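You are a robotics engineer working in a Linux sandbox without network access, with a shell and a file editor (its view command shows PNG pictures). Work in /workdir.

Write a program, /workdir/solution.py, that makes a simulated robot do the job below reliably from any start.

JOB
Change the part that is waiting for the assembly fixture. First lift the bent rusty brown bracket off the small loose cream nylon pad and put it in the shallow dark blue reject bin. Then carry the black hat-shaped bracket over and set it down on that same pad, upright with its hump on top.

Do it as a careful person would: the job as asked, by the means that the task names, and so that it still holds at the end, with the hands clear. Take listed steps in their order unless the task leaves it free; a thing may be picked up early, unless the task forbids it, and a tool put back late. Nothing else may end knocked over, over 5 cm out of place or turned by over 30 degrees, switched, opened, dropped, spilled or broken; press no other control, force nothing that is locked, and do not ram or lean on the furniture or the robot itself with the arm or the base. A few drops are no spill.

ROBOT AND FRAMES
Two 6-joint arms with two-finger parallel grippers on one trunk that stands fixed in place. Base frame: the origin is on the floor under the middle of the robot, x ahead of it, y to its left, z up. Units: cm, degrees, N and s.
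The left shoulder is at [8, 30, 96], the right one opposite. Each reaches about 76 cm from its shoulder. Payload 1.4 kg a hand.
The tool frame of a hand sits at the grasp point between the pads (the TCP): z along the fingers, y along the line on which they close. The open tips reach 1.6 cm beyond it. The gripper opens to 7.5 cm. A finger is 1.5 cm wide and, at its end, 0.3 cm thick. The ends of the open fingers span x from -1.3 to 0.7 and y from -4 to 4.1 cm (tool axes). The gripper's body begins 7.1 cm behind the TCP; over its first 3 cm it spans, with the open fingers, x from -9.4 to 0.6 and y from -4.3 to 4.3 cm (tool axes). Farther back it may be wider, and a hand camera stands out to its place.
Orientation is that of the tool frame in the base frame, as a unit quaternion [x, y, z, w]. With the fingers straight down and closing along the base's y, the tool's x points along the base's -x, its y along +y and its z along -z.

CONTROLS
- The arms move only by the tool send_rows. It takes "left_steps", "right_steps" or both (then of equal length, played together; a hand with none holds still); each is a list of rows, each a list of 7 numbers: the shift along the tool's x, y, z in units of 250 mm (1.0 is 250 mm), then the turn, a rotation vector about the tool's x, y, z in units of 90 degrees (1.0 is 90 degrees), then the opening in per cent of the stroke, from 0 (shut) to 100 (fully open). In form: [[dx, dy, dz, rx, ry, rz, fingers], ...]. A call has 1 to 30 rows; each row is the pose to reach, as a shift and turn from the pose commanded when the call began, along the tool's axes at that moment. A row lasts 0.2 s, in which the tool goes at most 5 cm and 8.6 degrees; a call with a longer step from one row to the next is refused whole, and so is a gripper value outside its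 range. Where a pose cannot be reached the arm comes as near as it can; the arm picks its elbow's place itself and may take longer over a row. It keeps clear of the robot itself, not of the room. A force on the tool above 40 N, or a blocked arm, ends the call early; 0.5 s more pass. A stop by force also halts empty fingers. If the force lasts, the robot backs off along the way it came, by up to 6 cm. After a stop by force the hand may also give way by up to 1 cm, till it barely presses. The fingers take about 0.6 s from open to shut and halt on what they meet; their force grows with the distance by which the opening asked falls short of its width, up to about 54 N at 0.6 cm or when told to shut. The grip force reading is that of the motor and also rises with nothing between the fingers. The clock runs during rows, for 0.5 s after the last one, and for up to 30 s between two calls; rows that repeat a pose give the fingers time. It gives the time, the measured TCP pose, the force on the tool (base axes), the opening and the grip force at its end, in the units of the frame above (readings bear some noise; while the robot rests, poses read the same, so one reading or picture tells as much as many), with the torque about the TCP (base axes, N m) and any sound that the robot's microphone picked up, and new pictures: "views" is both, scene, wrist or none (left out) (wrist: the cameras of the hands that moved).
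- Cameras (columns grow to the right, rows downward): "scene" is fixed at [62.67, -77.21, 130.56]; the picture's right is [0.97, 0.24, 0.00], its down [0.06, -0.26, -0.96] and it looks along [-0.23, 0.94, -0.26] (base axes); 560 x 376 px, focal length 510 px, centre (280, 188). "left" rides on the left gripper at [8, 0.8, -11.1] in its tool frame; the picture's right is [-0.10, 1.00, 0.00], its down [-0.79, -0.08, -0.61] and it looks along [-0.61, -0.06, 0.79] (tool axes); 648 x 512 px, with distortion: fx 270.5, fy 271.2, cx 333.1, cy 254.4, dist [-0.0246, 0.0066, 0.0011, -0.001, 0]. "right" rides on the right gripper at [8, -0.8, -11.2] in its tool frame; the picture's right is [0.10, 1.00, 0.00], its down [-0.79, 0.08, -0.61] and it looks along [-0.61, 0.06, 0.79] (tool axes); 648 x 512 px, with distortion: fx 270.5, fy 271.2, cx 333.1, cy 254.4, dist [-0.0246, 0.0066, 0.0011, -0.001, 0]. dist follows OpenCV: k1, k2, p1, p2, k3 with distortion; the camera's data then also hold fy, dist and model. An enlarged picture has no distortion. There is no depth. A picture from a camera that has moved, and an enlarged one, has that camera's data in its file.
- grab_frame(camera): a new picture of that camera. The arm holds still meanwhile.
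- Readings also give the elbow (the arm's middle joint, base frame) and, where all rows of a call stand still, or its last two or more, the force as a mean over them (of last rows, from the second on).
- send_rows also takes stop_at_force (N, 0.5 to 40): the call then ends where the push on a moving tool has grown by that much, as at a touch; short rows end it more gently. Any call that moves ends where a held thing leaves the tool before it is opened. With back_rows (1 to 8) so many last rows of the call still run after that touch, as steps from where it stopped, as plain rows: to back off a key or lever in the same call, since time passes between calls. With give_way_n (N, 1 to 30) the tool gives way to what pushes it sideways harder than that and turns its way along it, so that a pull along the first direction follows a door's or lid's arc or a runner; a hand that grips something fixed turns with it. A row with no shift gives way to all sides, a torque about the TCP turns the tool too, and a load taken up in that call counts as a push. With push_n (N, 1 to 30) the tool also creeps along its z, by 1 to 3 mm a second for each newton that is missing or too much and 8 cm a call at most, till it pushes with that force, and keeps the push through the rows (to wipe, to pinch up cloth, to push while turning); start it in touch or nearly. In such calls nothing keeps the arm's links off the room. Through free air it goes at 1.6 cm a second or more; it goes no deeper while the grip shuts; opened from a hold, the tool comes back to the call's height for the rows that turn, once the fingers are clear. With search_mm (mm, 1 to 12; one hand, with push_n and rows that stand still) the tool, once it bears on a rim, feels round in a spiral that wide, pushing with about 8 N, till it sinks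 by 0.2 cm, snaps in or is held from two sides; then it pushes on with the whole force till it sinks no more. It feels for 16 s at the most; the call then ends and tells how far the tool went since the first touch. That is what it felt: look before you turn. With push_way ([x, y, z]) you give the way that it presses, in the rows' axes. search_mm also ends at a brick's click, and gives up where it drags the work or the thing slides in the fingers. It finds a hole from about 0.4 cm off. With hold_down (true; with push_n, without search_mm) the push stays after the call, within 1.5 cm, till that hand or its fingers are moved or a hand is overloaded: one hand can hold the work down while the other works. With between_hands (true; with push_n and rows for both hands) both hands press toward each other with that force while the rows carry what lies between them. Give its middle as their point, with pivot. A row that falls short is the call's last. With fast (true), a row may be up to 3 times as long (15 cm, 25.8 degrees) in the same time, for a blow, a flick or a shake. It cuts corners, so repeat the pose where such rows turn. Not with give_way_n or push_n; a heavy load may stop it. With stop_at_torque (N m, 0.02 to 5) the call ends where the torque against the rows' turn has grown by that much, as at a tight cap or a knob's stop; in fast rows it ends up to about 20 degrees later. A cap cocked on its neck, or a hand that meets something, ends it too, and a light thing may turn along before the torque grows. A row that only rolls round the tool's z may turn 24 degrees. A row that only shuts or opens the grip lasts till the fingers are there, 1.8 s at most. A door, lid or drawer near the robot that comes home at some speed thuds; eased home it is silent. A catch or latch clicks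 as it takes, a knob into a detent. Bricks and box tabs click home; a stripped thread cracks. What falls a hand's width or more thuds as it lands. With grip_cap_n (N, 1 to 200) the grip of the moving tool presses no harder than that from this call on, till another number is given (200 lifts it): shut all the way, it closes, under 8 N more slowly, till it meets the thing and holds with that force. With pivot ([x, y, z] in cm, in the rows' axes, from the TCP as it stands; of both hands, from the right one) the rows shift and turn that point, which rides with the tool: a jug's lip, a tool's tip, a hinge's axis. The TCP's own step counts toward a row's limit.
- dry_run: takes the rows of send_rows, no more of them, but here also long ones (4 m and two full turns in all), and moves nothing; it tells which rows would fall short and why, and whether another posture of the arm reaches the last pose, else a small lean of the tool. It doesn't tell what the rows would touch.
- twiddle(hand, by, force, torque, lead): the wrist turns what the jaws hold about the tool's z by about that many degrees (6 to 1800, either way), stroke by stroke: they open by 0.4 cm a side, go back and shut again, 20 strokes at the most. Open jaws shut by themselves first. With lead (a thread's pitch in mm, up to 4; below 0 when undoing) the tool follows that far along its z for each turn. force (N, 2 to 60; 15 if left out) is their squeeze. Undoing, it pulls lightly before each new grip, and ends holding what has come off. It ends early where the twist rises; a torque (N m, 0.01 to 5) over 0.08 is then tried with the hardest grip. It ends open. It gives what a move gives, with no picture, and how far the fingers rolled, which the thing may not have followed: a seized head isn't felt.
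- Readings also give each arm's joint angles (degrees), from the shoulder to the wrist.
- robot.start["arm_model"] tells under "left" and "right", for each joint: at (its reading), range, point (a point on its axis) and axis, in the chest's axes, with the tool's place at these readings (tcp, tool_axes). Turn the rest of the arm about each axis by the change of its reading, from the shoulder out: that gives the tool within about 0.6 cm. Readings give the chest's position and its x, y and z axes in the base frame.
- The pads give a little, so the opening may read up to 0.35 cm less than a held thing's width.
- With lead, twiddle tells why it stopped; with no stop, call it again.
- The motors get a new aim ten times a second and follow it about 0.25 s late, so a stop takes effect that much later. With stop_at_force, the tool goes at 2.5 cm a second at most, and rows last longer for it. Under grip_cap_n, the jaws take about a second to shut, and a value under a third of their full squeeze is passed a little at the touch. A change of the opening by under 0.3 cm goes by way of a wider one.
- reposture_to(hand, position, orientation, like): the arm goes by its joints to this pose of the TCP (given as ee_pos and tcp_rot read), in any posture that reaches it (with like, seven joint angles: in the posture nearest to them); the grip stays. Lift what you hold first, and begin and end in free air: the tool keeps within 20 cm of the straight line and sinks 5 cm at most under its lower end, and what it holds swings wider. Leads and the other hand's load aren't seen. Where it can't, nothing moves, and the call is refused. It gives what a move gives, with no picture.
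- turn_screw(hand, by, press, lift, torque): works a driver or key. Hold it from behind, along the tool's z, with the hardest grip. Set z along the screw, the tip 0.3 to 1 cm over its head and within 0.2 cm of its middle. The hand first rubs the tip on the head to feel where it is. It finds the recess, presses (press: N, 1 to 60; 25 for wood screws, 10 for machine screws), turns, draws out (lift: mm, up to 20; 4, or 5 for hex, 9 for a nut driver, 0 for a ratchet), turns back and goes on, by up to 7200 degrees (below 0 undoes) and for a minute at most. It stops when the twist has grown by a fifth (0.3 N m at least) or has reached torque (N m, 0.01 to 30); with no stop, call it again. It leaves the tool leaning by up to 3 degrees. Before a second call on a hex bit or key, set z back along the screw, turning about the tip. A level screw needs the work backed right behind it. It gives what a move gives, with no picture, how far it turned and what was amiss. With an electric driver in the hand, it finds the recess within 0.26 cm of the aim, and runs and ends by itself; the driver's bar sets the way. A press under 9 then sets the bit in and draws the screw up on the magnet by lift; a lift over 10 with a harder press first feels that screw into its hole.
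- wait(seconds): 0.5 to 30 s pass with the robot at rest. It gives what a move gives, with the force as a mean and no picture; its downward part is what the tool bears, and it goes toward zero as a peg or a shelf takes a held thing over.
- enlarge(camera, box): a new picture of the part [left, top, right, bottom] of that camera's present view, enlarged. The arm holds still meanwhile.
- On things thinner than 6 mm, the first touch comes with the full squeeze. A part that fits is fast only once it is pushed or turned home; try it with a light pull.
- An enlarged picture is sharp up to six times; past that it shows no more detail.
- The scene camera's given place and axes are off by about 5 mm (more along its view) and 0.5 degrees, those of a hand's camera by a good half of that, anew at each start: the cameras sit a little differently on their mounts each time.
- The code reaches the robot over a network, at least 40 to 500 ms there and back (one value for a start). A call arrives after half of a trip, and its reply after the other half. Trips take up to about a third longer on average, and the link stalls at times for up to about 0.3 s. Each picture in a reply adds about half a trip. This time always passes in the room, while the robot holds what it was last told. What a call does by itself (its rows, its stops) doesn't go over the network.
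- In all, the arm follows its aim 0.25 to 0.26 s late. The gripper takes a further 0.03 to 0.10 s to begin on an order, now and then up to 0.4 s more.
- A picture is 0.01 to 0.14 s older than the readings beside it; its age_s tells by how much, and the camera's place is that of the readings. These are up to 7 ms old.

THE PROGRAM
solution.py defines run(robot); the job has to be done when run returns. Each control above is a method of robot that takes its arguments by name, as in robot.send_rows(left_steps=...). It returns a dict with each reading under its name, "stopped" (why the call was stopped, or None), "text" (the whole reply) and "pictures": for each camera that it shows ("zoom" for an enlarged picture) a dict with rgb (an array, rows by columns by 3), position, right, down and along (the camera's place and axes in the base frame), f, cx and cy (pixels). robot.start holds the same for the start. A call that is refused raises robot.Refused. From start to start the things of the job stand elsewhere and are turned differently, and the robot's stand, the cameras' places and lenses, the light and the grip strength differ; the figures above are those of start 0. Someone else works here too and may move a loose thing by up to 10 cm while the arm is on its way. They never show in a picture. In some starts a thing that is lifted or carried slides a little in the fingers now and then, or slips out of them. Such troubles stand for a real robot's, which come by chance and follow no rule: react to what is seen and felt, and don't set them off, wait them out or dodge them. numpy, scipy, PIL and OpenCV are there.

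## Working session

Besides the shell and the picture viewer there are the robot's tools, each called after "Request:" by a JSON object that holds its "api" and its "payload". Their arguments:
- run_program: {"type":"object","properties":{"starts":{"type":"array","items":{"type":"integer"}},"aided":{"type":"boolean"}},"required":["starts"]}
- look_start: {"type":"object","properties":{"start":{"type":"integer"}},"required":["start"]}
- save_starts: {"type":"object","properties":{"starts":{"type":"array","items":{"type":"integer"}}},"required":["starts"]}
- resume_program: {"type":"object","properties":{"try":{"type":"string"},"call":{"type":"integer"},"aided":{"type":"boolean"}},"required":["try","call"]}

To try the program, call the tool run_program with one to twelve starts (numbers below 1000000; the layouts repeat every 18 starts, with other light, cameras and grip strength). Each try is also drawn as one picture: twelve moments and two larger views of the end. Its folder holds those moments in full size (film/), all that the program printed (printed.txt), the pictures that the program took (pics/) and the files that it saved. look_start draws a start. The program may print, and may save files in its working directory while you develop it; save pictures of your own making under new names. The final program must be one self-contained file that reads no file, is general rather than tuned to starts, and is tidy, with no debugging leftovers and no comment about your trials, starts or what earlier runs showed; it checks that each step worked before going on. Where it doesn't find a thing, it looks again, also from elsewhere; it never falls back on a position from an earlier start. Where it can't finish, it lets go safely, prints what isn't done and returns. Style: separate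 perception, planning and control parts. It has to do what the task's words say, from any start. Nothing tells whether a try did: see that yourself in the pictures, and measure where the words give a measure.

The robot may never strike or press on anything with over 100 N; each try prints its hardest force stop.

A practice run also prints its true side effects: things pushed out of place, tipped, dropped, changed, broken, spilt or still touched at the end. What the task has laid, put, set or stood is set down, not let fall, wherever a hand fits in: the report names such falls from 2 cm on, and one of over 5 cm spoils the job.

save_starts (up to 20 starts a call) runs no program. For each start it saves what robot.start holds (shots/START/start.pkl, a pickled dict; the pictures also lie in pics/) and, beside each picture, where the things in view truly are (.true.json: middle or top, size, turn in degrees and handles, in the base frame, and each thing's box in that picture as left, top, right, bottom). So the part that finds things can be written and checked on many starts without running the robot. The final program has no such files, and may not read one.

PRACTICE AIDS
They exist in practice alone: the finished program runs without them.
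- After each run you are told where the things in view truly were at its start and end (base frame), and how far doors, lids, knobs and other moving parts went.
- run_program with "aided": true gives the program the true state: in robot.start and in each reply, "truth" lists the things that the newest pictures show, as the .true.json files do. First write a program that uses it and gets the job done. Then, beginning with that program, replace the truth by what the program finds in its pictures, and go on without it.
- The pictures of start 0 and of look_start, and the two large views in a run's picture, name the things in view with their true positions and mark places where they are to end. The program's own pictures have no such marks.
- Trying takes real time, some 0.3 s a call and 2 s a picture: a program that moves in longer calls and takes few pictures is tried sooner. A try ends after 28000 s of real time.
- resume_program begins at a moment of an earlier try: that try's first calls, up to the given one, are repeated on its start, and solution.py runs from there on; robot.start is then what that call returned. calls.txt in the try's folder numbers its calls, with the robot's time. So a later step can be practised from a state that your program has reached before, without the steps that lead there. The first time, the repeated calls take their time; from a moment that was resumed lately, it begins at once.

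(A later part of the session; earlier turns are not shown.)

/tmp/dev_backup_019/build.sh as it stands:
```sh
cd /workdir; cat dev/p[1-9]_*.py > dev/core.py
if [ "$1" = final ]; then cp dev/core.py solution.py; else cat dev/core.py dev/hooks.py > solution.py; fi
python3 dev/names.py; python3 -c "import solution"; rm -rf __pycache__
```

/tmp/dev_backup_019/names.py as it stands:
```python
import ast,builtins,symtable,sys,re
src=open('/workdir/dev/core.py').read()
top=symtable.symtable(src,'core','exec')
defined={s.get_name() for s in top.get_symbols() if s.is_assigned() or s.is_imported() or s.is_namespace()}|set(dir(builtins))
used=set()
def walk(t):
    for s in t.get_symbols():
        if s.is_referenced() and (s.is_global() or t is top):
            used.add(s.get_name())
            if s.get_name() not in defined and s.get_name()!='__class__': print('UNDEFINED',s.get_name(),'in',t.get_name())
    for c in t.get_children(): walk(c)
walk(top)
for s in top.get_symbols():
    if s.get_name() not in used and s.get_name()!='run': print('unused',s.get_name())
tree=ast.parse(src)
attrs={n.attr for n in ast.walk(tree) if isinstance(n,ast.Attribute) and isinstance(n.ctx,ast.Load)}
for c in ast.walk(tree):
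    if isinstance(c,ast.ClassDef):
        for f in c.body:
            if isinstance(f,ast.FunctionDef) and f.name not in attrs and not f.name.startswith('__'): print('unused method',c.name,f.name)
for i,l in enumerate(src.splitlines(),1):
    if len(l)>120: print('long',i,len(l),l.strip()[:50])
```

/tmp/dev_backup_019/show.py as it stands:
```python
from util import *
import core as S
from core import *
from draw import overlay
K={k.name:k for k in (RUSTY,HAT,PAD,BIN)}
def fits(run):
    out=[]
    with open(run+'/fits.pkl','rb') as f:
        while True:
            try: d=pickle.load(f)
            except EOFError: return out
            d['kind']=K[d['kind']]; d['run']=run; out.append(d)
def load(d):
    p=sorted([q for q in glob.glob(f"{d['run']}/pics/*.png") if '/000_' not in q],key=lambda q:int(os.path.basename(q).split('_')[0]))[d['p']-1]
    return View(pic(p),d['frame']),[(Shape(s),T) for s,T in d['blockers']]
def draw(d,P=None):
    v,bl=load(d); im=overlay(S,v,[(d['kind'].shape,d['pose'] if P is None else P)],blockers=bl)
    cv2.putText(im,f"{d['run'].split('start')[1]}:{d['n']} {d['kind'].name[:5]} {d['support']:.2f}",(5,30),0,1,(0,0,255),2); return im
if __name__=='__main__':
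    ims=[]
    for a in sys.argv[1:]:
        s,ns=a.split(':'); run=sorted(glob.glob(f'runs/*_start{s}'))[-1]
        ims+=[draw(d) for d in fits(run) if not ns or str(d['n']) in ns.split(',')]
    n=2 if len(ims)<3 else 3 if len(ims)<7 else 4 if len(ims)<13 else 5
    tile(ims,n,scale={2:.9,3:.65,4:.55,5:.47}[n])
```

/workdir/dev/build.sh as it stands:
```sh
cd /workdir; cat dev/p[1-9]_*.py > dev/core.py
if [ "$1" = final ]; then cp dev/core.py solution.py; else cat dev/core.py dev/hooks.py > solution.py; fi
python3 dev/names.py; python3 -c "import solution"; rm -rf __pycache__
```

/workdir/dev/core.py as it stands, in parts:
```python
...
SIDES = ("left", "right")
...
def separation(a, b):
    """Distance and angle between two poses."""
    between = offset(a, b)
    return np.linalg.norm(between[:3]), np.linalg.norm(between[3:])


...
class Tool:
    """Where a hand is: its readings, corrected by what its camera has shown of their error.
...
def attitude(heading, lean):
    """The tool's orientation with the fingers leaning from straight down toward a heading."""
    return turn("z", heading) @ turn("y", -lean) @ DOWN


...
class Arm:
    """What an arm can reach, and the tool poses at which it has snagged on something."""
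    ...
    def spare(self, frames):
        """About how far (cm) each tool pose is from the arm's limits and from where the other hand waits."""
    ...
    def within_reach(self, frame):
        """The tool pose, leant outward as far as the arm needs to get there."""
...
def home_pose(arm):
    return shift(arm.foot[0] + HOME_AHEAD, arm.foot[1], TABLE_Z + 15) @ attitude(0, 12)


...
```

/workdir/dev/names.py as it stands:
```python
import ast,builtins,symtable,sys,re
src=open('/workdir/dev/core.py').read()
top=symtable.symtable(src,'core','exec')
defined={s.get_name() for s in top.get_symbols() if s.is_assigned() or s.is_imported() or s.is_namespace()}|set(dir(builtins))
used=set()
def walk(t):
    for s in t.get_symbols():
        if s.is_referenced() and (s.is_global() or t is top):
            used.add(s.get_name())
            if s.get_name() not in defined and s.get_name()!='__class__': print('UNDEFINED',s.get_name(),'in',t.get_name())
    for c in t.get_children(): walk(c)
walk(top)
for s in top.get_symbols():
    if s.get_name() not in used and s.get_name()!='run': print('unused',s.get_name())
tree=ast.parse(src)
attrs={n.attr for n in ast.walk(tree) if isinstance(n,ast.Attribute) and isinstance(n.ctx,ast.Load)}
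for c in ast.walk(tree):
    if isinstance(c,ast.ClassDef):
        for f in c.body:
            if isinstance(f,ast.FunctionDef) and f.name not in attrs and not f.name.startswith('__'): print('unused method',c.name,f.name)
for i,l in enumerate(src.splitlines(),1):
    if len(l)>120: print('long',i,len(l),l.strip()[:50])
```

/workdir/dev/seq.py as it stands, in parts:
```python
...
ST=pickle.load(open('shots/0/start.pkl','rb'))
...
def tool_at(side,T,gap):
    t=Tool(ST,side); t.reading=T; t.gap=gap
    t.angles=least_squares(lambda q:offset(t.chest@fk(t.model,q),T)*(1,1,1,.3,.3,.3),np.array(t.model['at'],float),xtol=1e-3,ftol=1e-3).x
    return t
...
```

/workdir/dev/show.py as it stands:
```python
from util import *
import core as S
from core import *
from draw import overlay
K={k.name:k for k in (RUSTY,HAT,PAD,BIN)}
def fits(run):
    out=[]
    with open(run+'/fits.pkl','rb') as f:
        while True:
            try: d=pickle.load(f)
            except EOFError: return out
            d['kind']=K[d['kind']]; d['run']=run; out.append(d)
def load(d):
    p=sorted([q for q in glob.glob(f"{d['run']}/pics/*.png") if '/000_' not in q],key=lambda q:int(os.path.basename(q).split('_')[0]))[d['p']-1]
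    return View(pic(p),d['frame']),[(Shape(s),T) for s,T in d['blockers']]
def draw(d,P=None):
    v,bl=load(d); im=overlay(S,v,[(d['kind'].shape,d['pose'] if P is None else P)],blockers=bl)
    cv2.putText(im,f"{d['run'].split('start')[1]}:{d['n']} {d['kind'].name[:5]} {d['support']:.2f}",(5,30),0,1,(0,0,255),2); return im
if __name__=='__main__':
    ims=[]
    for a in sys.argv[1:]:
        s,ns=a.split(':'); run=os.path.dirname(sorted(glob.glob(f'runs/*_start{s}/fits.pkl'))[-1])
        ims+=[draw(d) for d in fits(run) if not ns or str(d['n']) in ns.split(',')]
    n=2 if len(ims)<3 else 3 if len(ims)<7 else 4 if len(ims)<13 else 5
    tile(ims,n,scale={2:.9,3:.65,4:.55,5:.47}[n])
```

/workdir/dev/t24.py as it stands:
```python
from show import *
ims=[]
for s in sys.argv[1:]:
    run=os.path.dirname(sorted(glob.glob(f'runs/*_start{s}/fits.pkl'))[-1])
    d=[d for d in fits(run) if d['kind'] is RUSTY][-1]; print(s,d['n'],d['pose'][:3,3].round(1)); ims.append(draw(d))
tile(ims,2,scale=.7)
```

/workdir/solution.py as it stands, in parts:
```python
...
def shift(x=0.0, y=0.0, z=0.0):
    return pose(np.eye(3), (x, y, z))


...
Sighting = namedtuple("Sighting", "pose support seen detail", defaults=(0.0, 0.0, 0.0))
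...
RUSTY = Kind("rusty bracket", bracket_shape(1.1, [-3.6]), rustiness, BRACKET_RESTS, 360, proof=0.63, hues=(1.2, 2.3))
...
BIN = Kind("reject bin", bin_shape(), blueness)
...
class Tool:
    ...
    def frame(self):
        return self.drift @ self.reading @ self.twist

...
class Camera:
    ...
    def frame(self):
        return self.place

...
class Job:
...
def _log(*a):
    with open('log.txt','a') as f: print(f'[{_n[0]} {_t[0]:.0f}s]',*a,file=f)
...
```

Request:
{"api": "run_program", "payload": {"starts": [1017,1036,1079,259,500,501,502,503,504,505,506,507]}}

```text
start 1017: the program ran to its end; ended at 274 s after 147 calls; force stops 0; side effects: none; picture: runs/048_start1017/film.png
truly, at the start (base frame, cm): bent rusty bracket middle [63.0, -4.4, 91.9], turned -90.0 degrees; blue reject bin middle [50.3, 35.3, 95.0], turned -179.0 degrees; black hat bracket middle [64.7, -27.5, 91.1], turned 0.0 degrees; spare nylon rest pad middle [63.0, -4.6, 90.7], turned -90.0 degrees; fixture clamp switch middle [73.3, -39.0, 98.8], turned to 0.0 degrees (shut 0.0, open 90.0)
truly, at the end (base frame, cm): bent rusty bracket middle [51.6, 30.9, 91.5], turned -71.0 degrees; blue reject bin middle [50.3, 35.3, 95.0], turned -179.0 degrees; black hat bracket middle [62.8, -4.9, 92.5], turned 30.0 degrees; spare nylon rest pad middle [62.8, -4.9, 90.7], turned -90.0 degrees
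truly, parts that move: fixture clamp switch turns from 0 (shut) to 90 (open) degrees: 0 at the start, 0 to 0 on the way, 0 at the end; main switch turns from 0 (shut) to 90 (open) degrees: 90 at the start, 90 to 90 on the way, 90 at the end; front right clamp arm turns from 0 (shut) to 115 (open) degrees: 115 at the start, 115 to 115 on the way, 115 at the end; gun test button slides from 0 (shut) to 4 (open) mm: -0 at the start, -0 to -0 on the way, -0 at the end; far clamp switch turns from 0 (shut) to 90 (open) degrees: 90 at the start, 90 to 90 on the way, 90 at the end; reset button slides from 0 (shut) to 4 (open) mm: -0 at the start, -0 to -0 on the way, -0 at the end; emergency stop button slides from 0 (shut) to 8 (open) mm: 0 at the start, 0 to 0 on the way, 0 at the end; air valve lever turns from 0 (shut) to 90 (open) degrees: 90 at the start, 90 to 90 on the way, 90 at the end
Looking again: the rusty bracket is not where it was.
Done: the rusty bracket is in the reject bin and the hat bracket stands on the pad.

start 1036: the program ran to its end; ended at 202 s after 119 calls; force stops 0; side effects: none; picture: runs/048_start1036/film.png
truly, at the start (base frame, cm): bent rusty bracket middle [53.0, 9.4, 91.9], turned -90.0 degrees; blue reject bin middle [45.8, 34.4, 95.0], turned -7.0 degrees; black hat bracket middle [41.1, -3.8, 91.1], turned -79.0 degrees; spare nylon rest pad middle [53.0, 9.2, 90.7], turned -90.0 degrees
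truly, at the end (base frame, cm): bent rusty bracket middle [46.3, 38.7, 91.5], turned -96.0 degrees; blue reject bin middle [45.8, 34.4, 95.0], turned -7.0 degrees; black hat bracket middle [53.3, 9.4, 92.5], turned 41.0 degrees; spare nylon rest pad middle [53.0, 9.1, 90.7], turned -90.0 degrees
truly, parts that move: front left clamp arm turns from 0 (shut) to 115 (open) degrees: 115 at the start, 115 to 115 on the way, 115 at the end; fixture clamp switch turns from 0 (shut) to 90 (open) degrees: 0 at the start, 0 to 0 on the way, 0 at the end
Done: the rusty bracket is in the reject bin and the hat bracket stands on the pad.

start 1079: the program ran to its end; ended at 346 s after 172 calls; force stops 0; side effects: none; picture: runs/048_start1079/film.png
truly, at the start (base frame, cm): bent rusty bracket middle [68.0, -16.6, 91.9], turned -90.0 degrees; blue reject bin middle [57.8, 16.2, 95.0], turned 178.0 degrees; black hat bracket middle [59.8, -30.9, 91.1], turned 113.0 degrees; spare nylon rest pad middle [68.0, -16.8, 90.7], turned -90.0 degrees
truly, at the end (base frame, cm): bent rusty bracket middle [57.9, 12.0, 91.5], turned -74.0 degrees; blue reject bin middle [57.8, 16.2, 95.0], turned 178.0 degrees; black hat bracket middle [67.2, -17.8, 92.5], turned -143.0 degrees; spare nylon rest pad middle [67.0, -17.5, 90.7], turned -75.0 degrees
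truly, parts that move: fixture clamp switch turns from 0 (shut) to 90 (open) degrees: 0 at the start, 0 to 0 on the way, 0 at the end; main switch turns from 0 (shut) to 90 (open) degrees: 90 at the start, 90 to 90 on the way, 90 at the end; gun test button slides from 0 (shut) to 4 (open) mm: -0 at the start, -0 to -0 on the way, -0 at the end; far clamp switch turns from 0 (shut) to 90 (open) degrees: 90 at the start, 90 to 90 on the way, 90 at the end; front right clamp arm turns from 0 (shut) to 115 (open) degrees: 115 at the start, 115 to 115 on the way, 115 at the end
Looking again: the rusty bracket has slipped.
Looking again: the rusty bracket has slipped.
Done: the rusty bracket is in the reject bin and the hat bracket stands on the pad.

start 259: the program ran to its end; ended at 238 s after 133 calls; force stops 0; side effects: none; picture: runs/048_start259/film.png
truly, at the start (base frame, cm): bent rusty bracket middle [58.0, -9.5, 91.9], turned -90.0 degrees; blue reject bin middle [51.8, 15.2, 95.0], turned -132.0 degrees; black hat bracket middle [50.6, -31.3, 91.1], turned -157.0 degrees; spare nylon rest pad middle [58.0, -9.7, 90.7], turned -90.0 degrees
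truly, at the end (base frame, cm): bent rusty bracket middle [53.7, 15.4, 91.5], turned -25.0 degrees; blue reject bin middle [51.8, 15.2, 95.0], turned -131.0 degrees; black hat bracket middle [57.8, -10.0, 92.5], turned -143.0 degrees; spare nylon rest pad middle [57.8, -10.1, 90.7], turned -90.0 degrees
truly, parts that move: front left clamp arm turns from 0 (shut) to 115 (open) degrees: 115 at the start, 115 to 115 on the way, 115 at the end; fixture clamp switch turns from 0 (shut) to 90 (open) degrees: 0 at the start, 0 to 0 on the way, 0 at the end; main switch turns from 0 (shut) to 90 (open) degrees: 90 at the start, 90 to 90 on the way, 90 at the end; gun test button slides from 0 (shut) to 4 (open) mm: -0 at the start, -0 to -0 on the way, -0 at the end; far clamp switch turns from 0 (shut) to 90 (open) degrees: 90 at the start, 90 to 90 on the way, 90 at the end; front right clamp arm turns from 0 (shut) to 115 (open) degrees: 115 at the start, 115 to 115 on the way, 115 at the end
Done: the rusty bracket is in the reject bin and the hat bracket stands on the pad.

start 500: the program ran to its end; ended at 204 s after 118 calls; force stops 0; side effects: none; picture: runs/048_start500/film.png
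truly, at the start (base frame, cm): bent rusty bracket middle [53.0, 5.0, 91.9], turned -90.0 degrees; blue reject bin middle [46.8, 42.8, 95.0], turned -169.0 degrees; black hat bracket middle [42.7, -10.8, 91.1], turned 177.0 degrees; spare nylon rest pad middle [53.0, 4.8, 90.7], turned -90.0 degrees
truly, at the end (base frame, cm): bent rusty bracket middle [45.0, 47.1, 91.5], turned -97.0 degrees; blue reject bin middle [46.8, 42.8, 95.0], turned -169.0 degrees; black hat bracket middle [53.2, 4.7, 92.5], turned 148.0 degrees; spare nylon rest pad middle [53.0, 4.8, 90.7], turned -90.0 degrees; fixture clamp switch middle [63.3, -49.0, 98.8], turned to 0.0 degrees (shut 0.0, open 90.0)
truly, parts that move: front left clamp arm turns from 0 (shut) to 115 (open) degrees: 115 at the start, 115 to 115 on the way, 115 at the end; fixture clamp switch turns from 0 (shut) to 90 (open) degrees: 0 at the start, 0 to 0 on the way, 0 at the end
Done: the rusty bracket is in the reject bin and the hat bracket stands on the pad.

start 501: the program ran to its end; ended at 211 s after 129 calls; force stops 0; side effects: none; picture: runs/048_start501/film.png
truly, at the start (base frame, cm): bent rusty bracket middle [58.0, 1.6, 91.9], turned -90.0 degrees; blue reject bin middle [46.9, 26.8, 95.0], turned -171.0 degrees; black hat bracket middle [53.2, -24.9, 91.1], turned 83.0 degrees; spare nylon rest pad middle [58.0, 1.4, 90.7], turned -90.0 degrees
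truly, at the end (base frame, cm): bent rusty bracket middle [48.2, 22.5, 91.5], turned -62.0 degrees; blue reject bin middle [46.9, 26.8, 95.0], turned -171.0 degrees; black hat bracket middle [58.5, 1.3, 92.5], turned 32.0 degrees; spare nylon rest pad middle [57.9, 1.1, 90.7], turned -90.0 degrees
truly, parts that move: fixture clamp switch turns from 0 (shut) to 90 (open) degrees: 0 at the start, 0 to 0 on the way, 0 at the end; main switch turns from 0 (shut) to 90 (open) degrees: 90 at the start, 90 to 90 on the way, 90 at the end; front right clamp arm turns from 0 (shut) to 115 (open) degrees: 115 at the start, 115 to 115 on the way, 115 at the end
Done: the rusty bracket is in the reject bin and the hat bracket stands on the pad.

start 502: the program ran to its end; ended at 342 s after 167 calls; force stops 0; side effects: none; picture: runs/048_start502/film.png
truly, at the start (base frame, cm): bent rusty bracket middle [53.0, -7.2, 91.9], turned -90.0 degrees; blue reject bin middle [43.4, 24.4, 95.0], turned 8.0 degrees; black hat bracket middle [36.3, -19.8, 91.1], turned -14.0 degrees; spare nylon rest pad middle [53.0, -7.4, 90.7], turned -90.0 degrees
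truly, at the end (base frame, cm): bent rusty bracket middle [44.3, 20.2, 91.5], turned -83.0 degrees; blue reject bin middle [43.4, 24.4, 95.0], turned 8.0 degrees; black hat bracket middle [53.2, -7.6, 92.5], turned -33.0 degrees; spare nylon rest pad middle [52.9, -7.9, 90.7], turned -90.0 degrees; fixture clamp switch middle [63.3, -49.0, 98.8], turned to 0.0 degrees (shut 0.0, open 90.0)
truly, parts that move: fixture clamp switch turns from 0 (shut) to 90 (open) degrees: 0 at the start, 0 to 0 on the way, 0 at the end; main switch turns from 0 (shut) to 90 (open) degrees: 90 at the start, 90 to 90 on the way, 90 at the end
Looking again: the rusty bracket has slipped.
Done: the rusty bracket is in the reject bin and the hat bracket stands on the pad.

start 503: the program ran to its end; ended at 210 s after 128 calls; force stops 0; side effects: none; picture: runs/048_start503/film.png
truly, at the start (base frame, cm): bent rusty bracket middle [68.0, -16.6, 91.9], turned -90.0 degrees; blue reject bin middle [57.8, 16.2, 95.0], turned 178.0 degrees; black hat bracket middle [59.8, -30.9, 91.1], turned 113.0 degrees; spare nylon rest pad middle [68.0, -16.8, 90.7], turned -90.0 degrees
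truly, at the end (base frame, cm): bent rusty bracket middle [60.3, 11.9, 91.5], turned -74.0 degrees; blue reject bin middle [57.8, 16.2, 95.0], turned 178.0 degrees; black hat bracket middle [68.3, -17.1, 92.5], turned -148.0 degrees; spare nylon rest pad middle [67.9, -17.0, 90.7], turned -90.0 degrees
truly, parts that move: fixture clamp switch turns from 0 (shut) to 90 (open) degrees: 0 at the start, 0 to 0 on the way, 0 at the end; main switch turns from 0 (shut) to 90 (open) degrees: 90 at the start, 90 to 90 on the way, 90 at the end; gun test button slides from 0 (shut) to 4 (open) mm: -0 at the start, -0 to -0 on the way, -0 at the end; far clamp switch turns from 0 (shut) to 90 (open) degrees: 90 at the start, 90 to 90 on the way, 90 at the end; front right clamp arm turns from 0 (shut) to 115 (open) degrees: 115 at the start, 115 to 115 on the way, 115 at the end
Done: the rusty bracket is in the reject bin and the hat bracket stands on the pad.

start 504: the program ran to its end; ended at 216 s after 135 calls; force stops 0; side effects: none; picture: runs/048_start504/film.png
truly, at the start (base frame, cm): bent rusty bracket middle [58.0, 14.8, 91.9], turned -90.0 degrees; blue reject bin middle [48.7, 49.7, 95.0], turned -25.0 degrees; black hat bracket middle [54.2, -9.8, 91.1], turned 64.0 degrees; spare nylon rest pad middle [58.0, 14.6, 90.7], turned -90.0 degrees; fixture clamp switch middle [68.3, -44.0, 98.8], turned to 0.0 degrees (shut 0.0, open 90.0)
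truly, at the end (base frame, cm): bent rusty bracket middle [49.7, 54.2, 91.5], turned 65.0 degrees; blue reject bin middle [48.7, 49.7, 95.0], turned -25.0 degrees; black hat bracket middle [58.5, 14.5, 92.5], turned 44.0 degrees; spare nylon rest pad middle [58.0, 14.5, 90.7], turned -90.0 degrees
truly, parts that move: fixture clamp switch turns from 0 (shut) to 90 (open) degrees: 0 at the start, 0 to 0 on the way, 0 at the end; front left clamp arm turns from 0 (shut) to 115 (open) degrees: 115 at the start, 115 to 115 on the way, 115 at the end; main switch turns from 0 (shut) to 90 (open) degrees: 90 at the start, 90 to 90 on the way, 90 at the end
Looking again: the hat bracket is not where it was.
Done: the rusty bracket is in the reject bin and the hat bracket stands on the pad.

start 505: the program ran to its end; ended at 252 s after 138 calls; force stops 0; side effects: none; picture: runs/048_start505/film.png
truly, at the start (base frame, cm): bent rusty bracket middle [58.0, 13.1, 91.9], turned -90.0 degrees; blue reject bin middle [48.9, 42.3, 95.0], turned -18.0 degrees; black hat bracket middle [58.1, 2.2, 91.1], turned -10.0 degrees; spare nylon rest pad middle [58.0, 12.9, 90.7], turned -90.0 degrees; fixture clamp switch middle [68.3, -44.0, 98.8], turned to 0.0 degrees (shut 0.0, open 90.0)
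truly, at the end (base frame, cm): blue reject bin middle [48.9, 42.3, 95.0], turned -18.0 degrees; black hat bracket middle [57.9, 13.0, 92.5], turned -23.0 degrees; spare nylon rest pad middle [58.0, 13.0, 90.7], turned -91.0 degrees
truly, parts that move: fixture clamp switch turns from 0 (shut) to 90 (open) degrees: 0 at the start, 0 to 0 on the way, 0 at the end; front left clamp arm turns from 0 (shut) to 115 (open) degrees: 115 at the start, 115 to 115 on the way, 115 at the end
Looking again: the hat bracket is not where it was.
Done: the rusty bracket is in the reject bin and the hat bracket stands on the pad.

start 506: the program ran to its end; ended at 212 s after 128 calls; force stops 0; side effects: none; picture: runs/048_start506/film.png
truly, at the start (base frame, cm): bent rusty bracket middle [63.0, -13.3, 91.9], turned -90.0 degrees; blue reject bin middle [52.7, 15.2, 95.0], turned -11.0 degrees; black hat bracket middle [50.6, -19.0, 91.1], turned 58.0 degrees; spare nylon rest pad middle [63.0, -13.5, 90.7], turned -90.0 degrees
truly, at the end (base frame, cm): blue reject bin middle [52.7, 15.2, 95.0], turned -11.0 degrees; black hat bracket middle [63.0, -13.4, 92.5], turned 35.0 degrees; spare nylon rest pad middle [62.8, -13.5, 90.7], turned -88.0 degrees
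truly, parts that move: front left clamp arm turns from 0 (shut) to 115 (open) degrees: 115 at the start, 115 to 115 on the way, 115 at the end; fixture clamp switch turns from 0 (shut) to 90 (open) degrees: 0 at the start, 0 to 0 on the way, 0 at the end
Done: the rusty bracket is in the reject bin and the hat bracket stands on the pad.

start 507: the program ran to its end; ended at 294 s after 176 calls; force stops 0; side effects: none; picture: runs/048_start507/film.png
truly, at the start (base frame, cm): bent rusty bracket middle [68.0, -16.9, 91.9], turned -90.0 degrees; blue reject bin middle [60.6, 13.2, 95.0], turned -9.0 degrees; black hat bracket middle [58.2, -23.9, 91.1], turned -89.0 degrees; spare nylon rest pad middle [68.0, -17.1, 90.7], turned -90.0 degrees
truly, at the end (base frame, cm): bent rusty bracket middle [62.5, 9.0, 91.5], turned -80.0 degrees; blue reject bin middle [60.6, 13.2, 95.0], turned -10.0 degrees; black hat bracket middle [69.1, -17.3, 92.5], turned 24.0 degrees; spare nylon rest pad middle [68.2, -17.1, 90.7], turned -90.0 degrees
truly, parts that move: front left clamp arm turns from 0 (shut) to 115 (open) degrees: 115 at the start, 115 to 115 on the way, 115 at the end
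Looking again: the rusty bracket has slipped.
Looking again: the hat bracket has slipped.
Done: the rusty bracket is in the reject bin and the hat bracket stands on the pad.
```

```bash
cd /workdir && for r in runs/048*; do echo "$r $(grep -A1 -E 'track(_widely)? reject' $r/log.txt | grep -B1 align | grep -v '^--' | sed -E 's/^\[[0-9]+ [0-9]+s\] +//; s/track.* (s[01]\.)/\1/' | tr '\n' ' ') doubt $(grep -c 'follow None' $r/log.txt)/$(grep -c follow $r/log.txt)" | cut -c15-230; done; python3 dev/t24.py 505 506
```

```text
1017 s0.94 v0.38 e0.80 d[0.2 2.7 0.1] [1. 1. 1.] align l same drift [-0.4 -0.7 -0.3] twist [-0.  0. -2.]  doubt 10/17
1036 s0.93 v0.42 e0.66 d[-0.7  1.6  0.2] [ 1. -0. -1.] align l same drift [ 0.8  0.3 -0.3] twist [-1.  1. -1.]  doubt 0/13
1079 s0.78 v0.41 e0.62 d[ 0.4 -1.6 -0.2] [-2. -4. -5.] align l same drift [ 0.6  0.5 -0.5] twist [1. 1. 1.]  doubt 6/20
259 s0.97 v0.40 e0.73 d[0.4 2.2 0.2] [ 0. -0. -6.] align l same drift [ 1.  -0.1 -0.7] twist [-3.  1.  1.]  doubt 14/14
500 s0.94 v0.45 e0.71 d[0.6 1.7 0.3] [ 1.  0. -0.] align l same drift [ 0.4 -1.3 -0.5] twist [-1.  3. -3.]  doubt 0/13
501 s0.94 v0.41 e0.70 d[-0.1  0.8  0.3] [-1. -0. -1.] align l same drift [-0.  -1.1 -0.3] twist [-2.  1.  2.]  doubt 0/13
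502 s0.91 v0.38 e0.68 d[-0.6  1.9 -0.3] [ 0.  0. -1.] align l same drift [ 0.1  0.2 -0.2] twist [ 0. -1. -2.]  doubt 0/16
503 s0.79 v0.37 e0.68 d[0.6 0.9 0.1] [1. 0. 1.] align l same drift [ 0.3  0.4 -0.5] twist [0. 0. 1.]  doubt 0/13
504 s0.96 v0.39 e0.67 d[ 1.2 -0.9  0.2] [ 2. -2.  4.] align l same drift [ 0.5 -0.4 -0.8] twist [-2.  2.  5.]  doubt 0/17
505 s0.96 v0.39 e0.73 d[ 1.  -0.3  0.5] [1. 1. 0.] align l same drift [-0.   0.1 -0.5] twist [ 1. -1.  2.]  doubt 0/16
506 s0.81 v0.40 e0.80 d[0.8 0.3 1.4] [ 1. -1. -1.] align r same drift [ 0.6 -0.8 -1. ] twist [ 0.  2. -3.]  doubt 0/14
507 s0.77 v0.42 e0.65 d[ 0.4 -0.4 -0.2] [-1. -0. -2.] align l same drift [-0.8  1.  -0.4] twist [ 0. -1. -1.]  doubt 4/21
505 91 [51.4 46.3 91.2]
506 89 [50.1 11.3 91.1]
```

View /workdir/dev/t.png

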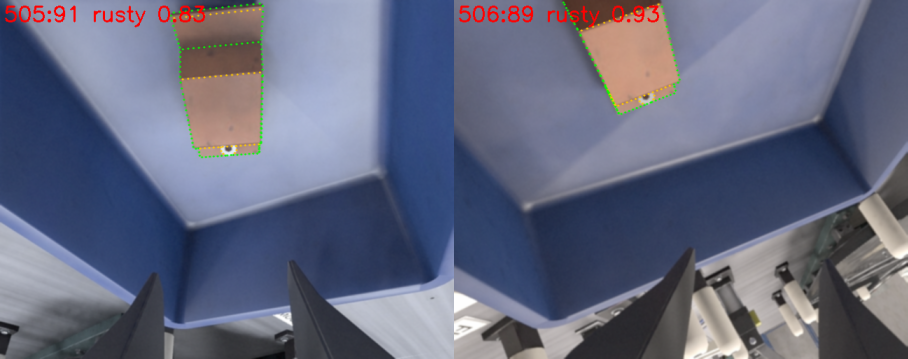

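```bash
cd /workdir && sh dev/build.sh && cat >> solution.py <<'E'
_pk=Job.pick; _done=[0]
def _pick(self,part,target):
    _pk(self,part,target)
    if part is RUSTY and target.base is BIN and not _done[0]:
        _done[0]=1; globals()['follow']=lambda *a: None
        k=int(abs(self.scene.frame[0,3])*100)%4
        d=[(3,-7),(-2,8),(-5,-4),(0,6)][k]; _log('FAKE',d)
        self.bench.poses[BIN]=shift(*d)@self.bench.poses[BIN]
        if k>=2:
            real=track_widely; left=[2]
            def blind(v,kind,g,*a):
                left[0]-=1
                return Sighting(g) if left[0]>=0 else real(v,kind,g,*a)
            globals()['track_widely']=blind
Job.pick=_pick
E
```

```text
(no output)
```

Request:
{"api": "run_program", "payload": {"starts": [500,501,503,504,505,506]}}

```text
start 500: the program ran to its end; ended at 251 s after 146 calls; force stops 0; side effects: none; picture: runs/049_start500/film.png
truly, at the start (base frame, cm): bent rusty bracket middle [53.0, 5.0, 91.9], turned -90.0 degrees; blue reject bin middle [46.8, 42.8, 95.0], turned -169.0 degrees; black hat bracket middle [42.7, -10.8, 91.1], turned 177.0 degrees; spare nylon rest pad middle [53.0, 4.8, 90.7], turned -90.0 degrees
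truly, at the end (base frame, cm): bent rusty bracket middle [46.0, 47.2, 91.5], turned -97.0 degrees; blue reject bin middle [46.8, 42.8, 95.0], turned -169.0 degrees; black hat bracket middle [53.1, 4.9, 92.5], turned -145.0 degrees; spare nylon rest pad middle [52.9, 4.8, 90.7], turned -90.0 degrees
truly, parts that move: front left clamp arm turns from 0 (shut) to 115 (open) degrees: 115 at the start, 115 to 115 on the way, 115 at the end; fixture clamp switch turns from 0 (shut) to 90 (open) degrees: 0 at the start, 0 to 0 on the way, 0 at the end; main switch turns from 0 (shut) to 90 (open) degrees: 90 at the start, 90 to 90 on the way, 90 at the end
Looking again: the reject bin does not show where it was.
Looking again: the right hand did not get through (it fell short).
Looking again: the hat bracket is not where it was.
Done: the rusty bracket is in the reject bin and the hat bracket stands on the pad.

start 501: the program ran to its end; ended at 216 s after 131 calls; force stops 0; side effects: none; picture: runs/049_start501/film.png
truly, at the start (base frame, cm): bent rusty bracket middle [58.0, 1.6, 91.9], turned -90.0 degrees; blue reject bin middle [46.9, 26.8, 95.0], turned -171.0 degrees; black hat bracket middle [53.2, -24.9, 91.1], turned 83.0 degrees; spare nylon rest pad middle [58.0, 1.4, 90.7], turned -90.0 degrees
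truly, at the end (base frame, cm): bent rusty bracket middle [49.0, 22.5, 91.5], turned -63.0 degrees; blue reject bin middle [46.9, 26.8, 95.0], turned -171.0 degrees; black hat bracket middle [58.0, 1.1, 92.5], turned 32.0 degrees; spare nylon rest pad middle [57.9, 1.1, 90.7], turned -90.0 degrees
truly, parts that move: front left clamp arm turns from 0 (shut) to 115 (open) degrees: 115 at the start, 115 to 115 on the way, 115 at the end; fixture clamp switch turns from 0 (shut) to 90 (open) degrees: 0 at the start, 0 to 0 on the way, 0 at the end; main switch turns from 0 (shut) to 90 (open) degrees: 90 at the start, 90 to 90 on the way, 90 at the end; front right clamp arm turns from 0 (shut) to 115 (open) degrees: 115 at the start, 115 to 115 on the way, 115 at the end
Done: the rusty bracket is in the reject bin and the hat bracket stands on the pad.

start 503: the program ran to its end; ended at 216 s after 131 calls; force stops 0; side effects: none; picture: runs/049_start503/film.png
truly, at the start (base frame, cm): bent rusty bracket middle [68.0, -16.6, 91.9], turned -90.0 degrees; blue reject bin middle [57.8, 16.2, 95.0], turned 178.0 degrees; black hat bracket middle [59.8, -30.9, 91.1], turned 113.0 degrees; spare nylon rest pad middle [68.0, -16.8, 90.7], turned -90.0 degrees
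truly, at the end (base frame, cm): bent rusty bracket middle [59.3, 20.7, 91.5], turned 70.0 degrees; blue reject bin middle [57.8, 16.2, 95.0], turned 178.0 degrees; black hat bracket middle [67.8, -16.9, 92.5], turned -148.0 degrees; spare nylon rest pad middle [67.9, -16.8, 90.7], turned -90.0 degrees
truly, parts that move: fixture clamp switch turns from 0 (shut) to 90 (open) degrees: 0 at the start, 0 to 0 on the way, 0 at the end; main switch turns from 0 (shut) to 90 (open) degrees: 90 at the start, 90 to 90 on the way, 90 at the end; front left clamp arm turns from 0 (shut) to 115 (open) degrees: 115 at the start, 115 to 115 on the way, 115 at the end; gun test button slides from 0 (shut) to 4 (open) mm: -0 at the start, -0 to -0 on the way, -0 at the end; far clamp switch turns from 0 (shut) to 90 (open) degrees: 90 at the start, 90 to 90 on the way, 90 at the end
Done: the rusty bracket is in the reject bin and the hat bracket stands on the pad.

start 504: the program ran to its end; ended at 235 s after 147 calls; force stops 0; side effects: none; picture: runs/049_start504/film.png
truly, at the start (base frame, cm): bent rusty bracket middle [58.0, 14.8, 91.9], turned -90.0 degrees; blue reject bin middle [48.7, 49.7, 95.0], turned -25.0 degrees; black hat bracket middle [54.2, -9.8, 91.1], turned 64.0 degrees; spare nylon rest pad middle [58.0, 14.6, 90.7], turned -90.0 degrees; fixture clamp switch middle [68.3, -44.0, 98.8], turned to 0.0 degrees (shut 0.0, open 90.0)
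truly, at the end (base frame, cm): bent rusty bracket middle [49.6, 53.9, 91.5], turned 65.0 degrees; blue reject bin middle [48.7, 49.7, 95.0], turned -25.0 degrees; black hat bracket middle [57.9, 14.1, 92.5], turned 38.0 degrees; spare nylon rest pad middle [57.8, 14.4, 90.7], turned -89.0 degrees
truly, parts that move: fixture clamp switch turns from 0 (shut) to 90 (open) degrees: 0 at the start, 0 to 0 on the way, 0 at the end; front left clamp arm turns from 0 (shut) to 115 (open) degrees: 115 at the start, 115 to 115 on the way, 115 at the end; main switch turns from 0 (shut) to 90 (open) degrees: 90 at the start, 90 to 90 on the way, 90 at the end
Looking again: the reject bin does not show where it was.
Done: the rusty bracket is in the reject bin and the hat bracket stands on the pad.

start 505: the program ran to its end; ended at 280 s after 153 calls; force stops 0; side effects: none; picture: runs/049_start505/film.png
truly, at the start (base frame, cm): bent rusty bracket middle [58.0, 13.1, 91.9], turned -90.0 degrees; blue reject bin middle [48.9, 42.3, 95.0], turned -18.0 degrees; black hat bracket middle [58.1, 2.2, 91.1], turned -10.0 degrees; spare nylon rest pad middle [58.0, 12.9, 90.7], turned -90.0 degrees; fixture clamp switch middle [68.3, -44.0, 98.8], turned to 0.0 degrees (shut 0.0, open 90.0)
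truly, at the end (base frame, cm): blue reject bin middle [48.9, 42.3, 95.0], turned -18.0 degrees; black hat bracket middle [58.0, 13.1, 92.5], turned 36.0 degrees; spare nylon rest pad middle [58.0, 12.9, 90.7], turned -90.0 degrees
truly, parts that move: fixture clamp switch turns from 0 (shut) to 90 (open) degrees: 0 at the start, 0 to 0 on the way, 0 at the end; front left clamp arm turns from 0 (shut) to 115 (open) degrees: 115 at the start, 115 to 115 on the way, 115 at the end; main switch turns from 0 (shut) to 90 (open) degrees: 90 at the start, 90 to 90 on the way, 90 at the end
Looking again: the reject bin does not show where it was.
Looking again: the right hand did not get through (it fell short).
Looking again: the hat bracket is not where it was.
Done: the rusty bracket is in the reject bin and the hat bracket stands on the pad.

start 506: the program ran to its end; ended at 230 s after 143 calls; force stops 0; side effects: none; picture: runs/049_start506/film.png
truly, at the start (base frame, cm): bent rusty bracket middle [63.0, -13.3, 91.9], turned -90.0 degrees; blue reject bin middle [52.7, 15.2, 95.0], turned -11.0 degrees; black hat bracket middle [50.6, -19.0, 91.1], turned 58.0 degrees; spare nylon rest pad middle [63.0, -13.5, 90.7], turned -90.0 degrees
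truly, at the end (base frame, cm): bent rusty bracket middle [53.1, 6.9, 91.5], turned -111.0 degrees; blue reject bin middle [52.7, 15.2, 95.0], turned -11.0 degrees; black hat bracket middle [62.9, -13.5, 92.5], turned 35.0 degrees; spare nylon rest pad middle [62.9, -13.5, 90.7], turned -90.0 degrees
truly, parts that move: front left clamp arm turns from 0 (shut) to 115 (open) degrees: 115 at the start, 115 to 115 on the way, 115 at the end; fixture clamp switch turns from 0 (shut) to 90 (open) degrees: 0 at the start, 0 to 0 on the way, 0 at the end
Looking again: the reject bin does not show where it was.
Done: the rusty bracket is in the reject bin and the hat bracket stands on the pad.
```

```bash
cd /workdir && sh dev/build.sh; for r in runs/049*; do echo == $r; awk '/FAKE/{f=1} f&&/FAKE|reject bin \[.* s[01]\.|align|SETBACK|TOUCH/{print} f&&/TOUCH/{exit}' $r/log.txt | cut -c1-140; done
```

```text
== runs/049_start500
[64 108s] FAKE (0, 6)
[69 117s] SETBACK the reject bin does not show where it was
[73 117s]    identify reject bin [47.4 42.3 95.7] y11 t1 s0.80 v0.95 e0.78 
[76 129s] SETBACK the right hand did not get through (it fell short)
[78 129s]    track_widely reject bin [47.5 43.5 95.3] y11 t2 s0.96 v0.35 e0.75 d[ 0.4 -4.4  0.3] [ 1.  1. -0.]
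[78 129s]    align l SLID drift [ 1.   0.1 -0.6] twist [-1.  3. -3.]
[82 135s]    track_widely reject bin [47.8 43.1 95. ] y11 t0 s0.96 v0.43 e0.75 d[ 0.1 -0.2  0. ] [ 0. -0.  0.]
[82 135s]    align l same drift [ 1.   0.3 -0.6] twist [-1.  3. -3.]
[91 154s] TOUCH True above -0.31 leeway 2.5 load [46.8 47.7 91.2] y-97 t1
== runs/049_start501
[68 115s] FAKE (3, -7)
[73 120s]    track_widely reject bin [47.  26.6 95.2] y8 t1 s0.94 v0.30 e0.75 d[-3.1  7.7  0.2] [-0. -1. -1.]
[73 120s]    align l SLID drift [-0.3 -0.3 -0.3] twist [-1.  1.  2.]
[76 125s]    track_widely reject bin [46.8 26.6 95.1] y8 t1 s0.94 v0.40 e0.69 d[-0.  -0.   0.1] [-1.  0. -1.]
[76 125s]    align l same drift [-0.3 -0.4 -0.4] twist [-1.  2.  2.]
[88 145s] TOUCH True above -0.28 leeway 2.5 load [48.8 22.2 91.2] y-64 t1
== runs/049_start503
[68 113s] FAKE (-2, 8)
[73 120s]    track_widely reject bin [59.5 18.1 94.9] y1 t1 s0.82 v0.34 e0.71 d[ 3.  -6.7 -0.1] [ 1. -0.  3.]
[73 120s]    align l SLID drift [ 0.9  1.1 -0.5] twist [-1. -0.  0.]
[76 125s]    track_widely reject bin [59.1 17.5 95. ] y-0 t0 s0.86 v0.37 e0.71 d[-0.3 -0.4  0. ] [-0. -0. -1.]
[76 125s]    align l same drift [ 1.2  1.6 -0.5] twist [-2. -1. -0.]
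[87 144s] TOUCH True above -0.28 leeway 2.5 load [60.5 22.4 91.6] y72 t12
== runs/049_start504
[69 110s] FAKE (-5, -4)
[76 123s] SETBACK the reject bin does not show where it was
[80 123s]    identify reject bin [48.7 49.8 95.2] y155 t0 s0.82 v0.86 e0.76 
[84 134s]    track_widely reject bin [48.5 50.4 92.8] y156 t3 s0.92 v0.89 e0.92 d[-0.2  0.6 -2.2] [-2. -3.  2.]
[85 134s]    track reject bin [48.7 49.8 95.2] y155 t0 s0.84 v0.86 e0.77 d[ 0.2 -0.6  0.2] [ 0. -0. -2.]
[91 144s]    track_widely reject bin [49.4 49.5 95.1] y159 t3 s0.84 v0.46 e0.64 d[ 0.9 -0.9  0.1] [ 1. -2.  4.]
[91 144s]    align l same drift [-0.3  0.2 -0.5] twist [-3.  1.  5.]
[102 163s] TOUCH True above -0.04 leeway 2.5 load [49.6 55.1 91.4] y65 t1
== runs/049_start505
[70 128s] FAKE (0, 6)
[75 137s] SETBACK the reject bin does not show where it was
[79 137s]    identify reject bin [49.8 41.8 95.7] y162 t1 s0.73 v0.92 e0.76 
[82 152s] SETBACK the right hand did not get through (it fell short)
[84 152s]    track_widely reject bin [51.1 44.4 94.8] y162 t4 s0.93 v0.38 e0.62 d[ 1.8 -3.6 -0.2] [-0. -4.  1.]
[84 152s]    align l SLID drift [ 1.2 -0.4  0.4] twist [-5.  1.  4.]
[88 157s]    track_widely reject bin [49.9 41.8 95.7] y162 t5 s0.94 v0.38 e0.66 d[-0.5 -2.6  0.7] [ 2.  5. -0.]
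[88 157s]    align l SLID drift [ 1.2 -0.4 -0.5] twist [-0. -0.  2.]
[100 184s] TOUCH True above -0.37 leeway 2.5 load [52.1 45.9 91.1] y-125 t1
== runs/049_start506
[73 120s] FAKE (0, 6)
[79 130s] SETBACK the reject bin does not show where it was
[83 130s]    identify reject bin [53.3 14.9 96. ] y169 t1 s0.85 v0.90 e0.86 
[86 138s]    track_widely reject bin [52.6 15.  97.9] y167 t3 s0.81 v0.85 e0.86 d[-0.7  0.   2.9] [ 1. -3. -2.]
[87 138s]    track reject bin [53.3 14.8 96. ] y169 t1 s0.82 v0.90 e0.85 d[ 0.7 -0.2  1. ] [-0. -1.  2.]
[94 148s]    track_widely reject bin [53.8 14.8 96.1] y168 t2 s0.85 v0.38 e0.61 d[ 1.2 -0.1  1.1] [ 1. -1. -1.]
[94 148s]    align r same drift [ 0.3 -0.3 -0.6] twist [-3.  0. -3.]
[102 166s] TOUCH True above -0.01 leeway 2.5 load [53.3  7.3 93.4] y-109 t31
```

```bash
cd /workdir && for s in 500 505; do grep -B3 "did not get through" runs/049_start$s/log.txt | cut -c1-200; done; grep -h -B2 -m1 "track_widely" runs/04[78]*/log.txt | grep " mv " | cut -c1-120 | sort -k8 | awk '{print $0}' | head -30; grep -h "^\[8[23] " runs/049_start504/log.txt | cut -c1-150
```

```text
[75 128s]     mv r 28 [ 25.5 -30.  108. ] h71 r-28 l53 err [-0.2  0.3  0.1] 7 gap 7.49 F [-1.  1. -2.] 
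[76 129s]    ODD {'right hand out of reach, approached as far as the arm can': 'row 2 (row 2: joint 4 at its end (1 is at the shoulder); short by 0.2 cm and 3.0 degrees)'}
[76 129s]     mv r 4 [ 25.5 -30.  108. ] h71 r-28 l53 err [0.1 0.2 0. ] 6 gap 7.49 F [-0. -0. -3.] 
[76 129s] SETBACK the right hand did not get through (it fell short)
[81 150s]     mv r 27 [ 25.5 -30.  108. ] h69 r-27 l54 err [ 1.7 -1.3  0.9] 8 gap 7.5 F [ 5.  5. -1.] 
[82 152s]    ODD {'right hand out of reach, approached as far as the arm can': 'row 3 (row 3: joint 4 at its end (1 is at the shoulder); short by 0.5 cm and 2.0 degrees)'}
[82 152s]     mv r 7 [ 25.5 -30.  108. ] h69 r-27 l54 err [ 1.7 -0.7  0.7] 5 gap 7.5 F [ 3.  2. -3.] 
[82 152s] SETBACK the right hand did not get through (it fell short)
[7 13s]     mv l 4 [ 24.4  29.8 108. ] h-0 r0 l18 err [-0.1  0.1 -0. ] 0 gap 7.49 F [ 1. -0. -1.] 
[11 24s]     mv l 3 [ 24.4  29.8 108. ] h0 r-0 l18 err [ 0.1  0.2 -0.4] 0 gap 7.51 F [ 0. -1. -2.] 
[7 11s]     mv l 4 [ 24.5  30.  108. ] h-0 r-0 l18 err [-0.2  0.1  0. ] 0 gap 7.49 F [ 0. -0. -2.] 
[10 19s]     mv l 4 [ 24.2  30.  108. ] h-0 r-0 l18 err [0.1 0.  0.2] 0 gap 7.49 F [1. 1. 0.] 
[7 11s]     mv l 4 [ 24.3  30.  108. ] h-0 r0 l18 err [-0.1 -0.  -0.2] 0 gap 7.49 F [ 0.  0. -2.] 
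[7 12s]     mv l 4 [ 24.4  30.  108. ] h-0 r1 l18 err [-0.1 -0.1 -0. ] 0 gap 7.5 F [-0. -1. -1.] 
[7 13s]     mv l 4 [ 24.5  30.  108. ] h-1 r1 l18 err [-0.2 -0.   0.1] 0 gap 7.49 F [ 0. -0. -2.] 
[8 13s]     mv l 9 [ 25.5  30.  108. ] h-12 r0 l44 err [ 0.  -0.   0.4] 1 gap 7.5 F [ 1. -1.  2.] 
[10 19s]     mv l 9 [ 25.5  30.  108. ] h-16 r-0 l44 err [-0.1  0.   0.4] 1 gap 7.49 F [ 1. -2.  2.] 
[8 16s]     mv l 10 [ 25.5  30.  108. ] h-22 r-0 l44 err [-0.2 -0.   0.4] 0 gap 7.5 F [ 0. -3. -0.] 
[8 17s]     mv l 11 [ 25.5  30.  108. ] h-25 r-0 l44 err [0.1 0.1 0.5] 1 gap 7.5 F [ 1. -2.  1.] 
[8 16s]     mv l 12 [ 25.5  30.  108. ] h-28 r-0 l44 err [-0.   0.   0.4] 1 gap 7.49 F [ 2. -3.  2.] 
[9 21s]     mv l 12 [ 25.5  30.  108. ] h-28 r-0 l44 err [-0.1  0.   0.3] 1 gap 7.51 F [-0. -3.  0.] 
[8 18s]     mv l 12 [ 25.5  30.  108. ] h-29 r-0 l44 err [0.  0.  0.3] 0 gap 7.51 F [ 2. -1.  3.] 
[8 18s]     mv l 12 [ 25.5  30.  108. ] h-29 r-0 l44 err [0.  0.  0.5] 1 gap 7.51 F [ 2. -0.  2.] 
[11 23s]     mv l 12 [ 25.5  30.  108. ] h-33 r-0 l44 err [-0.   0.1  0.4] 1 gap 7.49 F [ 1. -2.  0.] 
[9 18s]     mv l 9 [ 25.5  30.  108. ] h-5 r-0 l44 err [-0.1 -0.1  0.5] 0 gap 7.5 F [1. 1. 4.] 
[8 15s]     mv l 9 [ 25.5  30.  108. ] h-8 r0 l44 err [-0.1 -0.1  0.4] 0 gap 7.49 F [ 1. -2.  3.] 
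[9 16s]     mv l 3 [ 24.6  30.  108. ] h0 r-0 l18 err [ 0.  -0.  -0.3] 0 gap 7.51 F [-1.  0. -4.] 
[9 16s]     mv l 4 [ 24.1  30.  108. ] h0 r-0 l18 err [ 0.1 -0.1  0. ] 0 gap 7.49 F [ 1.  1. -2.] 
[9 18s]     mv l 3 [ 24.6  30.  108. ] h0 r-0 l18 err [ 0.2  0.  -0.3] 0 gap 7.51 F [ 2. -1.  1.] 
[7 11s]     mv l 4 [ 24.4  30.  108. ] h0 r-0 l18 err [-0.   0.1  0. ] 0 gap 7.49 F [-0.  0. -2.] 
[7 12s]     mv l 3 [ 24.7  30.  108. ] h0 r1 l18 err [-0.1  0.1 -0.4] 1 gap 7.49 F [-0.  0. -3.] 
[8 15s]     mv l 9 [ 25.5  30.  108. ] h14 r0 l44 err [-0.1  0.1  0.5] 1 gap 7.49 F [0. 1. 3.] 
[10 20s]     mv l 10 [ 25.5  30.  108. ] h17 r0 l44 err [-0.2 -0.1  0.5] 1 gap 7.51 F [2. 2. 4.] 
[10 19s]     mv l 10 [ 25.5  30.  108. ] h20 r0 l44 err [-0.1 -0.   0.4] 1 gap 7.51 F [1. 1. 3.] 
[8 14s]     mv l 11 [ 25.5  30.  108. ] h26 r0 l44 err [-0.   0.1  0.4] 1 gap 7.49 F [2. 2. 3.] 
[8 14s]     mv l 11 [ 25.5  30.  108. ] h26 r0 l44 err [-0.1  0.1  0.4] 1 gap 7.49 F [1. 2. 3.] 
[11 23s]     mv l 11 [ 25.5  30.  108. ] h26 r0 l44 err [-0.1 -0.1  0.3] 0 gap 7.5 F [1. 1. 1.] 
[8 14s]     mv l 12 [ 25.5  30.  108. ] h29 r0 l44 err [ 0.1 -0.   0.5] 1 gap 7.49 F [1. 2. 2.] 
[82 132s]    ODD {'right hand out of reach, approached as far as the arm can': 'row 26 (row 26: joint 4 at its end (1 is at the shoulder); short by 0.
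[82 132s]     mv r 28 [ 25.5 -30.  108. ] h72 r-28 l53 err [0.3 0.2 0. ] 5 gap 7.5 F [-0. -2. -2.] 
[83 134s]    ODD {'right hand out of reach, approached as far as the arm can': 'row 3 (row 3: joint 4 at its end (1 is at the shoulder); short by 0.4 
[83 134s]     mv r 4 [ 25.5 -30.  108. ] h72 r-28 l53 err [0.4 0.2 0. ] 5 gap 7.5 F [-2. -2. -0.] 
```

```bash
cd /workdir && python3 - <<'E'
import sys; sys.path.insert(0,'dev')
from seq import *
for side in SIDES:
    t=Tool(ST,side); a=Arm(t)
    for dx,dz in ((1,3),(1,1.5)):
        o=[]
        for h in (-50,-40,-33,0,33,40,50):
            T=shift(*home_pose(a)[:3,3]+(dx,0,dz))@attitude(h,44); W=a.within_reach(T); q=tool_at(side,W,7.5).angles
            o.append(f'{h}: sp{a.spare(T):.1f} +{separation(T,W)[1]:.0f} j{q[4]:.0f}')
        print(side,dz,' | '.join(o))
E
grep -h -B1 -m1 "track_widely" runs/04[78]*start{504,126}/log.txt 2>/dev/null | cut -c1-130
```

```text
left 3 -50: sp0.7 +1 j85 | -40: sp3.3 +0 j78 | -33: sp4.8 +0 j73 | 0: sp8.4 +0 j63 | 33: sp4.8 +0 j74 | 40: sp3.3 +0 j78 | 50: sp0.7 +1 j85
left 1.5 -50: sp1.7 +0 j83 | -40: sp4.2 +0 j75 | -33: sp5.8 +0 j71 | 0: sp9.3 +0 j60 | 33: sp5.8 +0 j71 | 40: sp4.2 +0 j75 | 50: sp1.7 +0 j83
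right 3 -50: sp0.7 +1 j85 | -40: sp3.2 +0 j78 | -33: sp4.8 +0 j74 | 0: sp8.4 +0 j63 | 33: sp4.8 +0 j74 | 40: sp3.2 +0 j78 | 50: sp0.7 +1 j85
right 1.5 -50: sp1.7 +0 j83 | -40: sp4.2 +0 j75 | -33: sp5.8 +0 j71 | 0: sp9.3 +0 j60 | 33: sp5.8 +0 j71 | 40: sp4.2 +0 j75 | 50: sp1.7 +0 j83
[8 16s]     mv l 14 [ 25.5  30.  108. ] h41 r0 l44 err [ 0.  -0.1  0.6] 1 gap 7.5 F [0. 3. 1.] 
[9 16s]    track_widely reject bin [49.6 50.  95. ] y159 t4 s0.76 v0.93 e0.77 d[ 0.9  0.1 -0. ] [-3. -3.  4.]
--
[8 17s]     mv l 15 [ 25.5  30.  108. ] h44 r0 l44 err [ 0.1 -0.   0.4] 1 gap 7.49 F [ 1. -0.  2.] 
[9 17s]    track_widely reject bin [48.8 49.8 95.4] y158 t5 s0.81 v0.90 e0.85 d[-1.2 -4.   0.4] [-5. -3.  4.]
```

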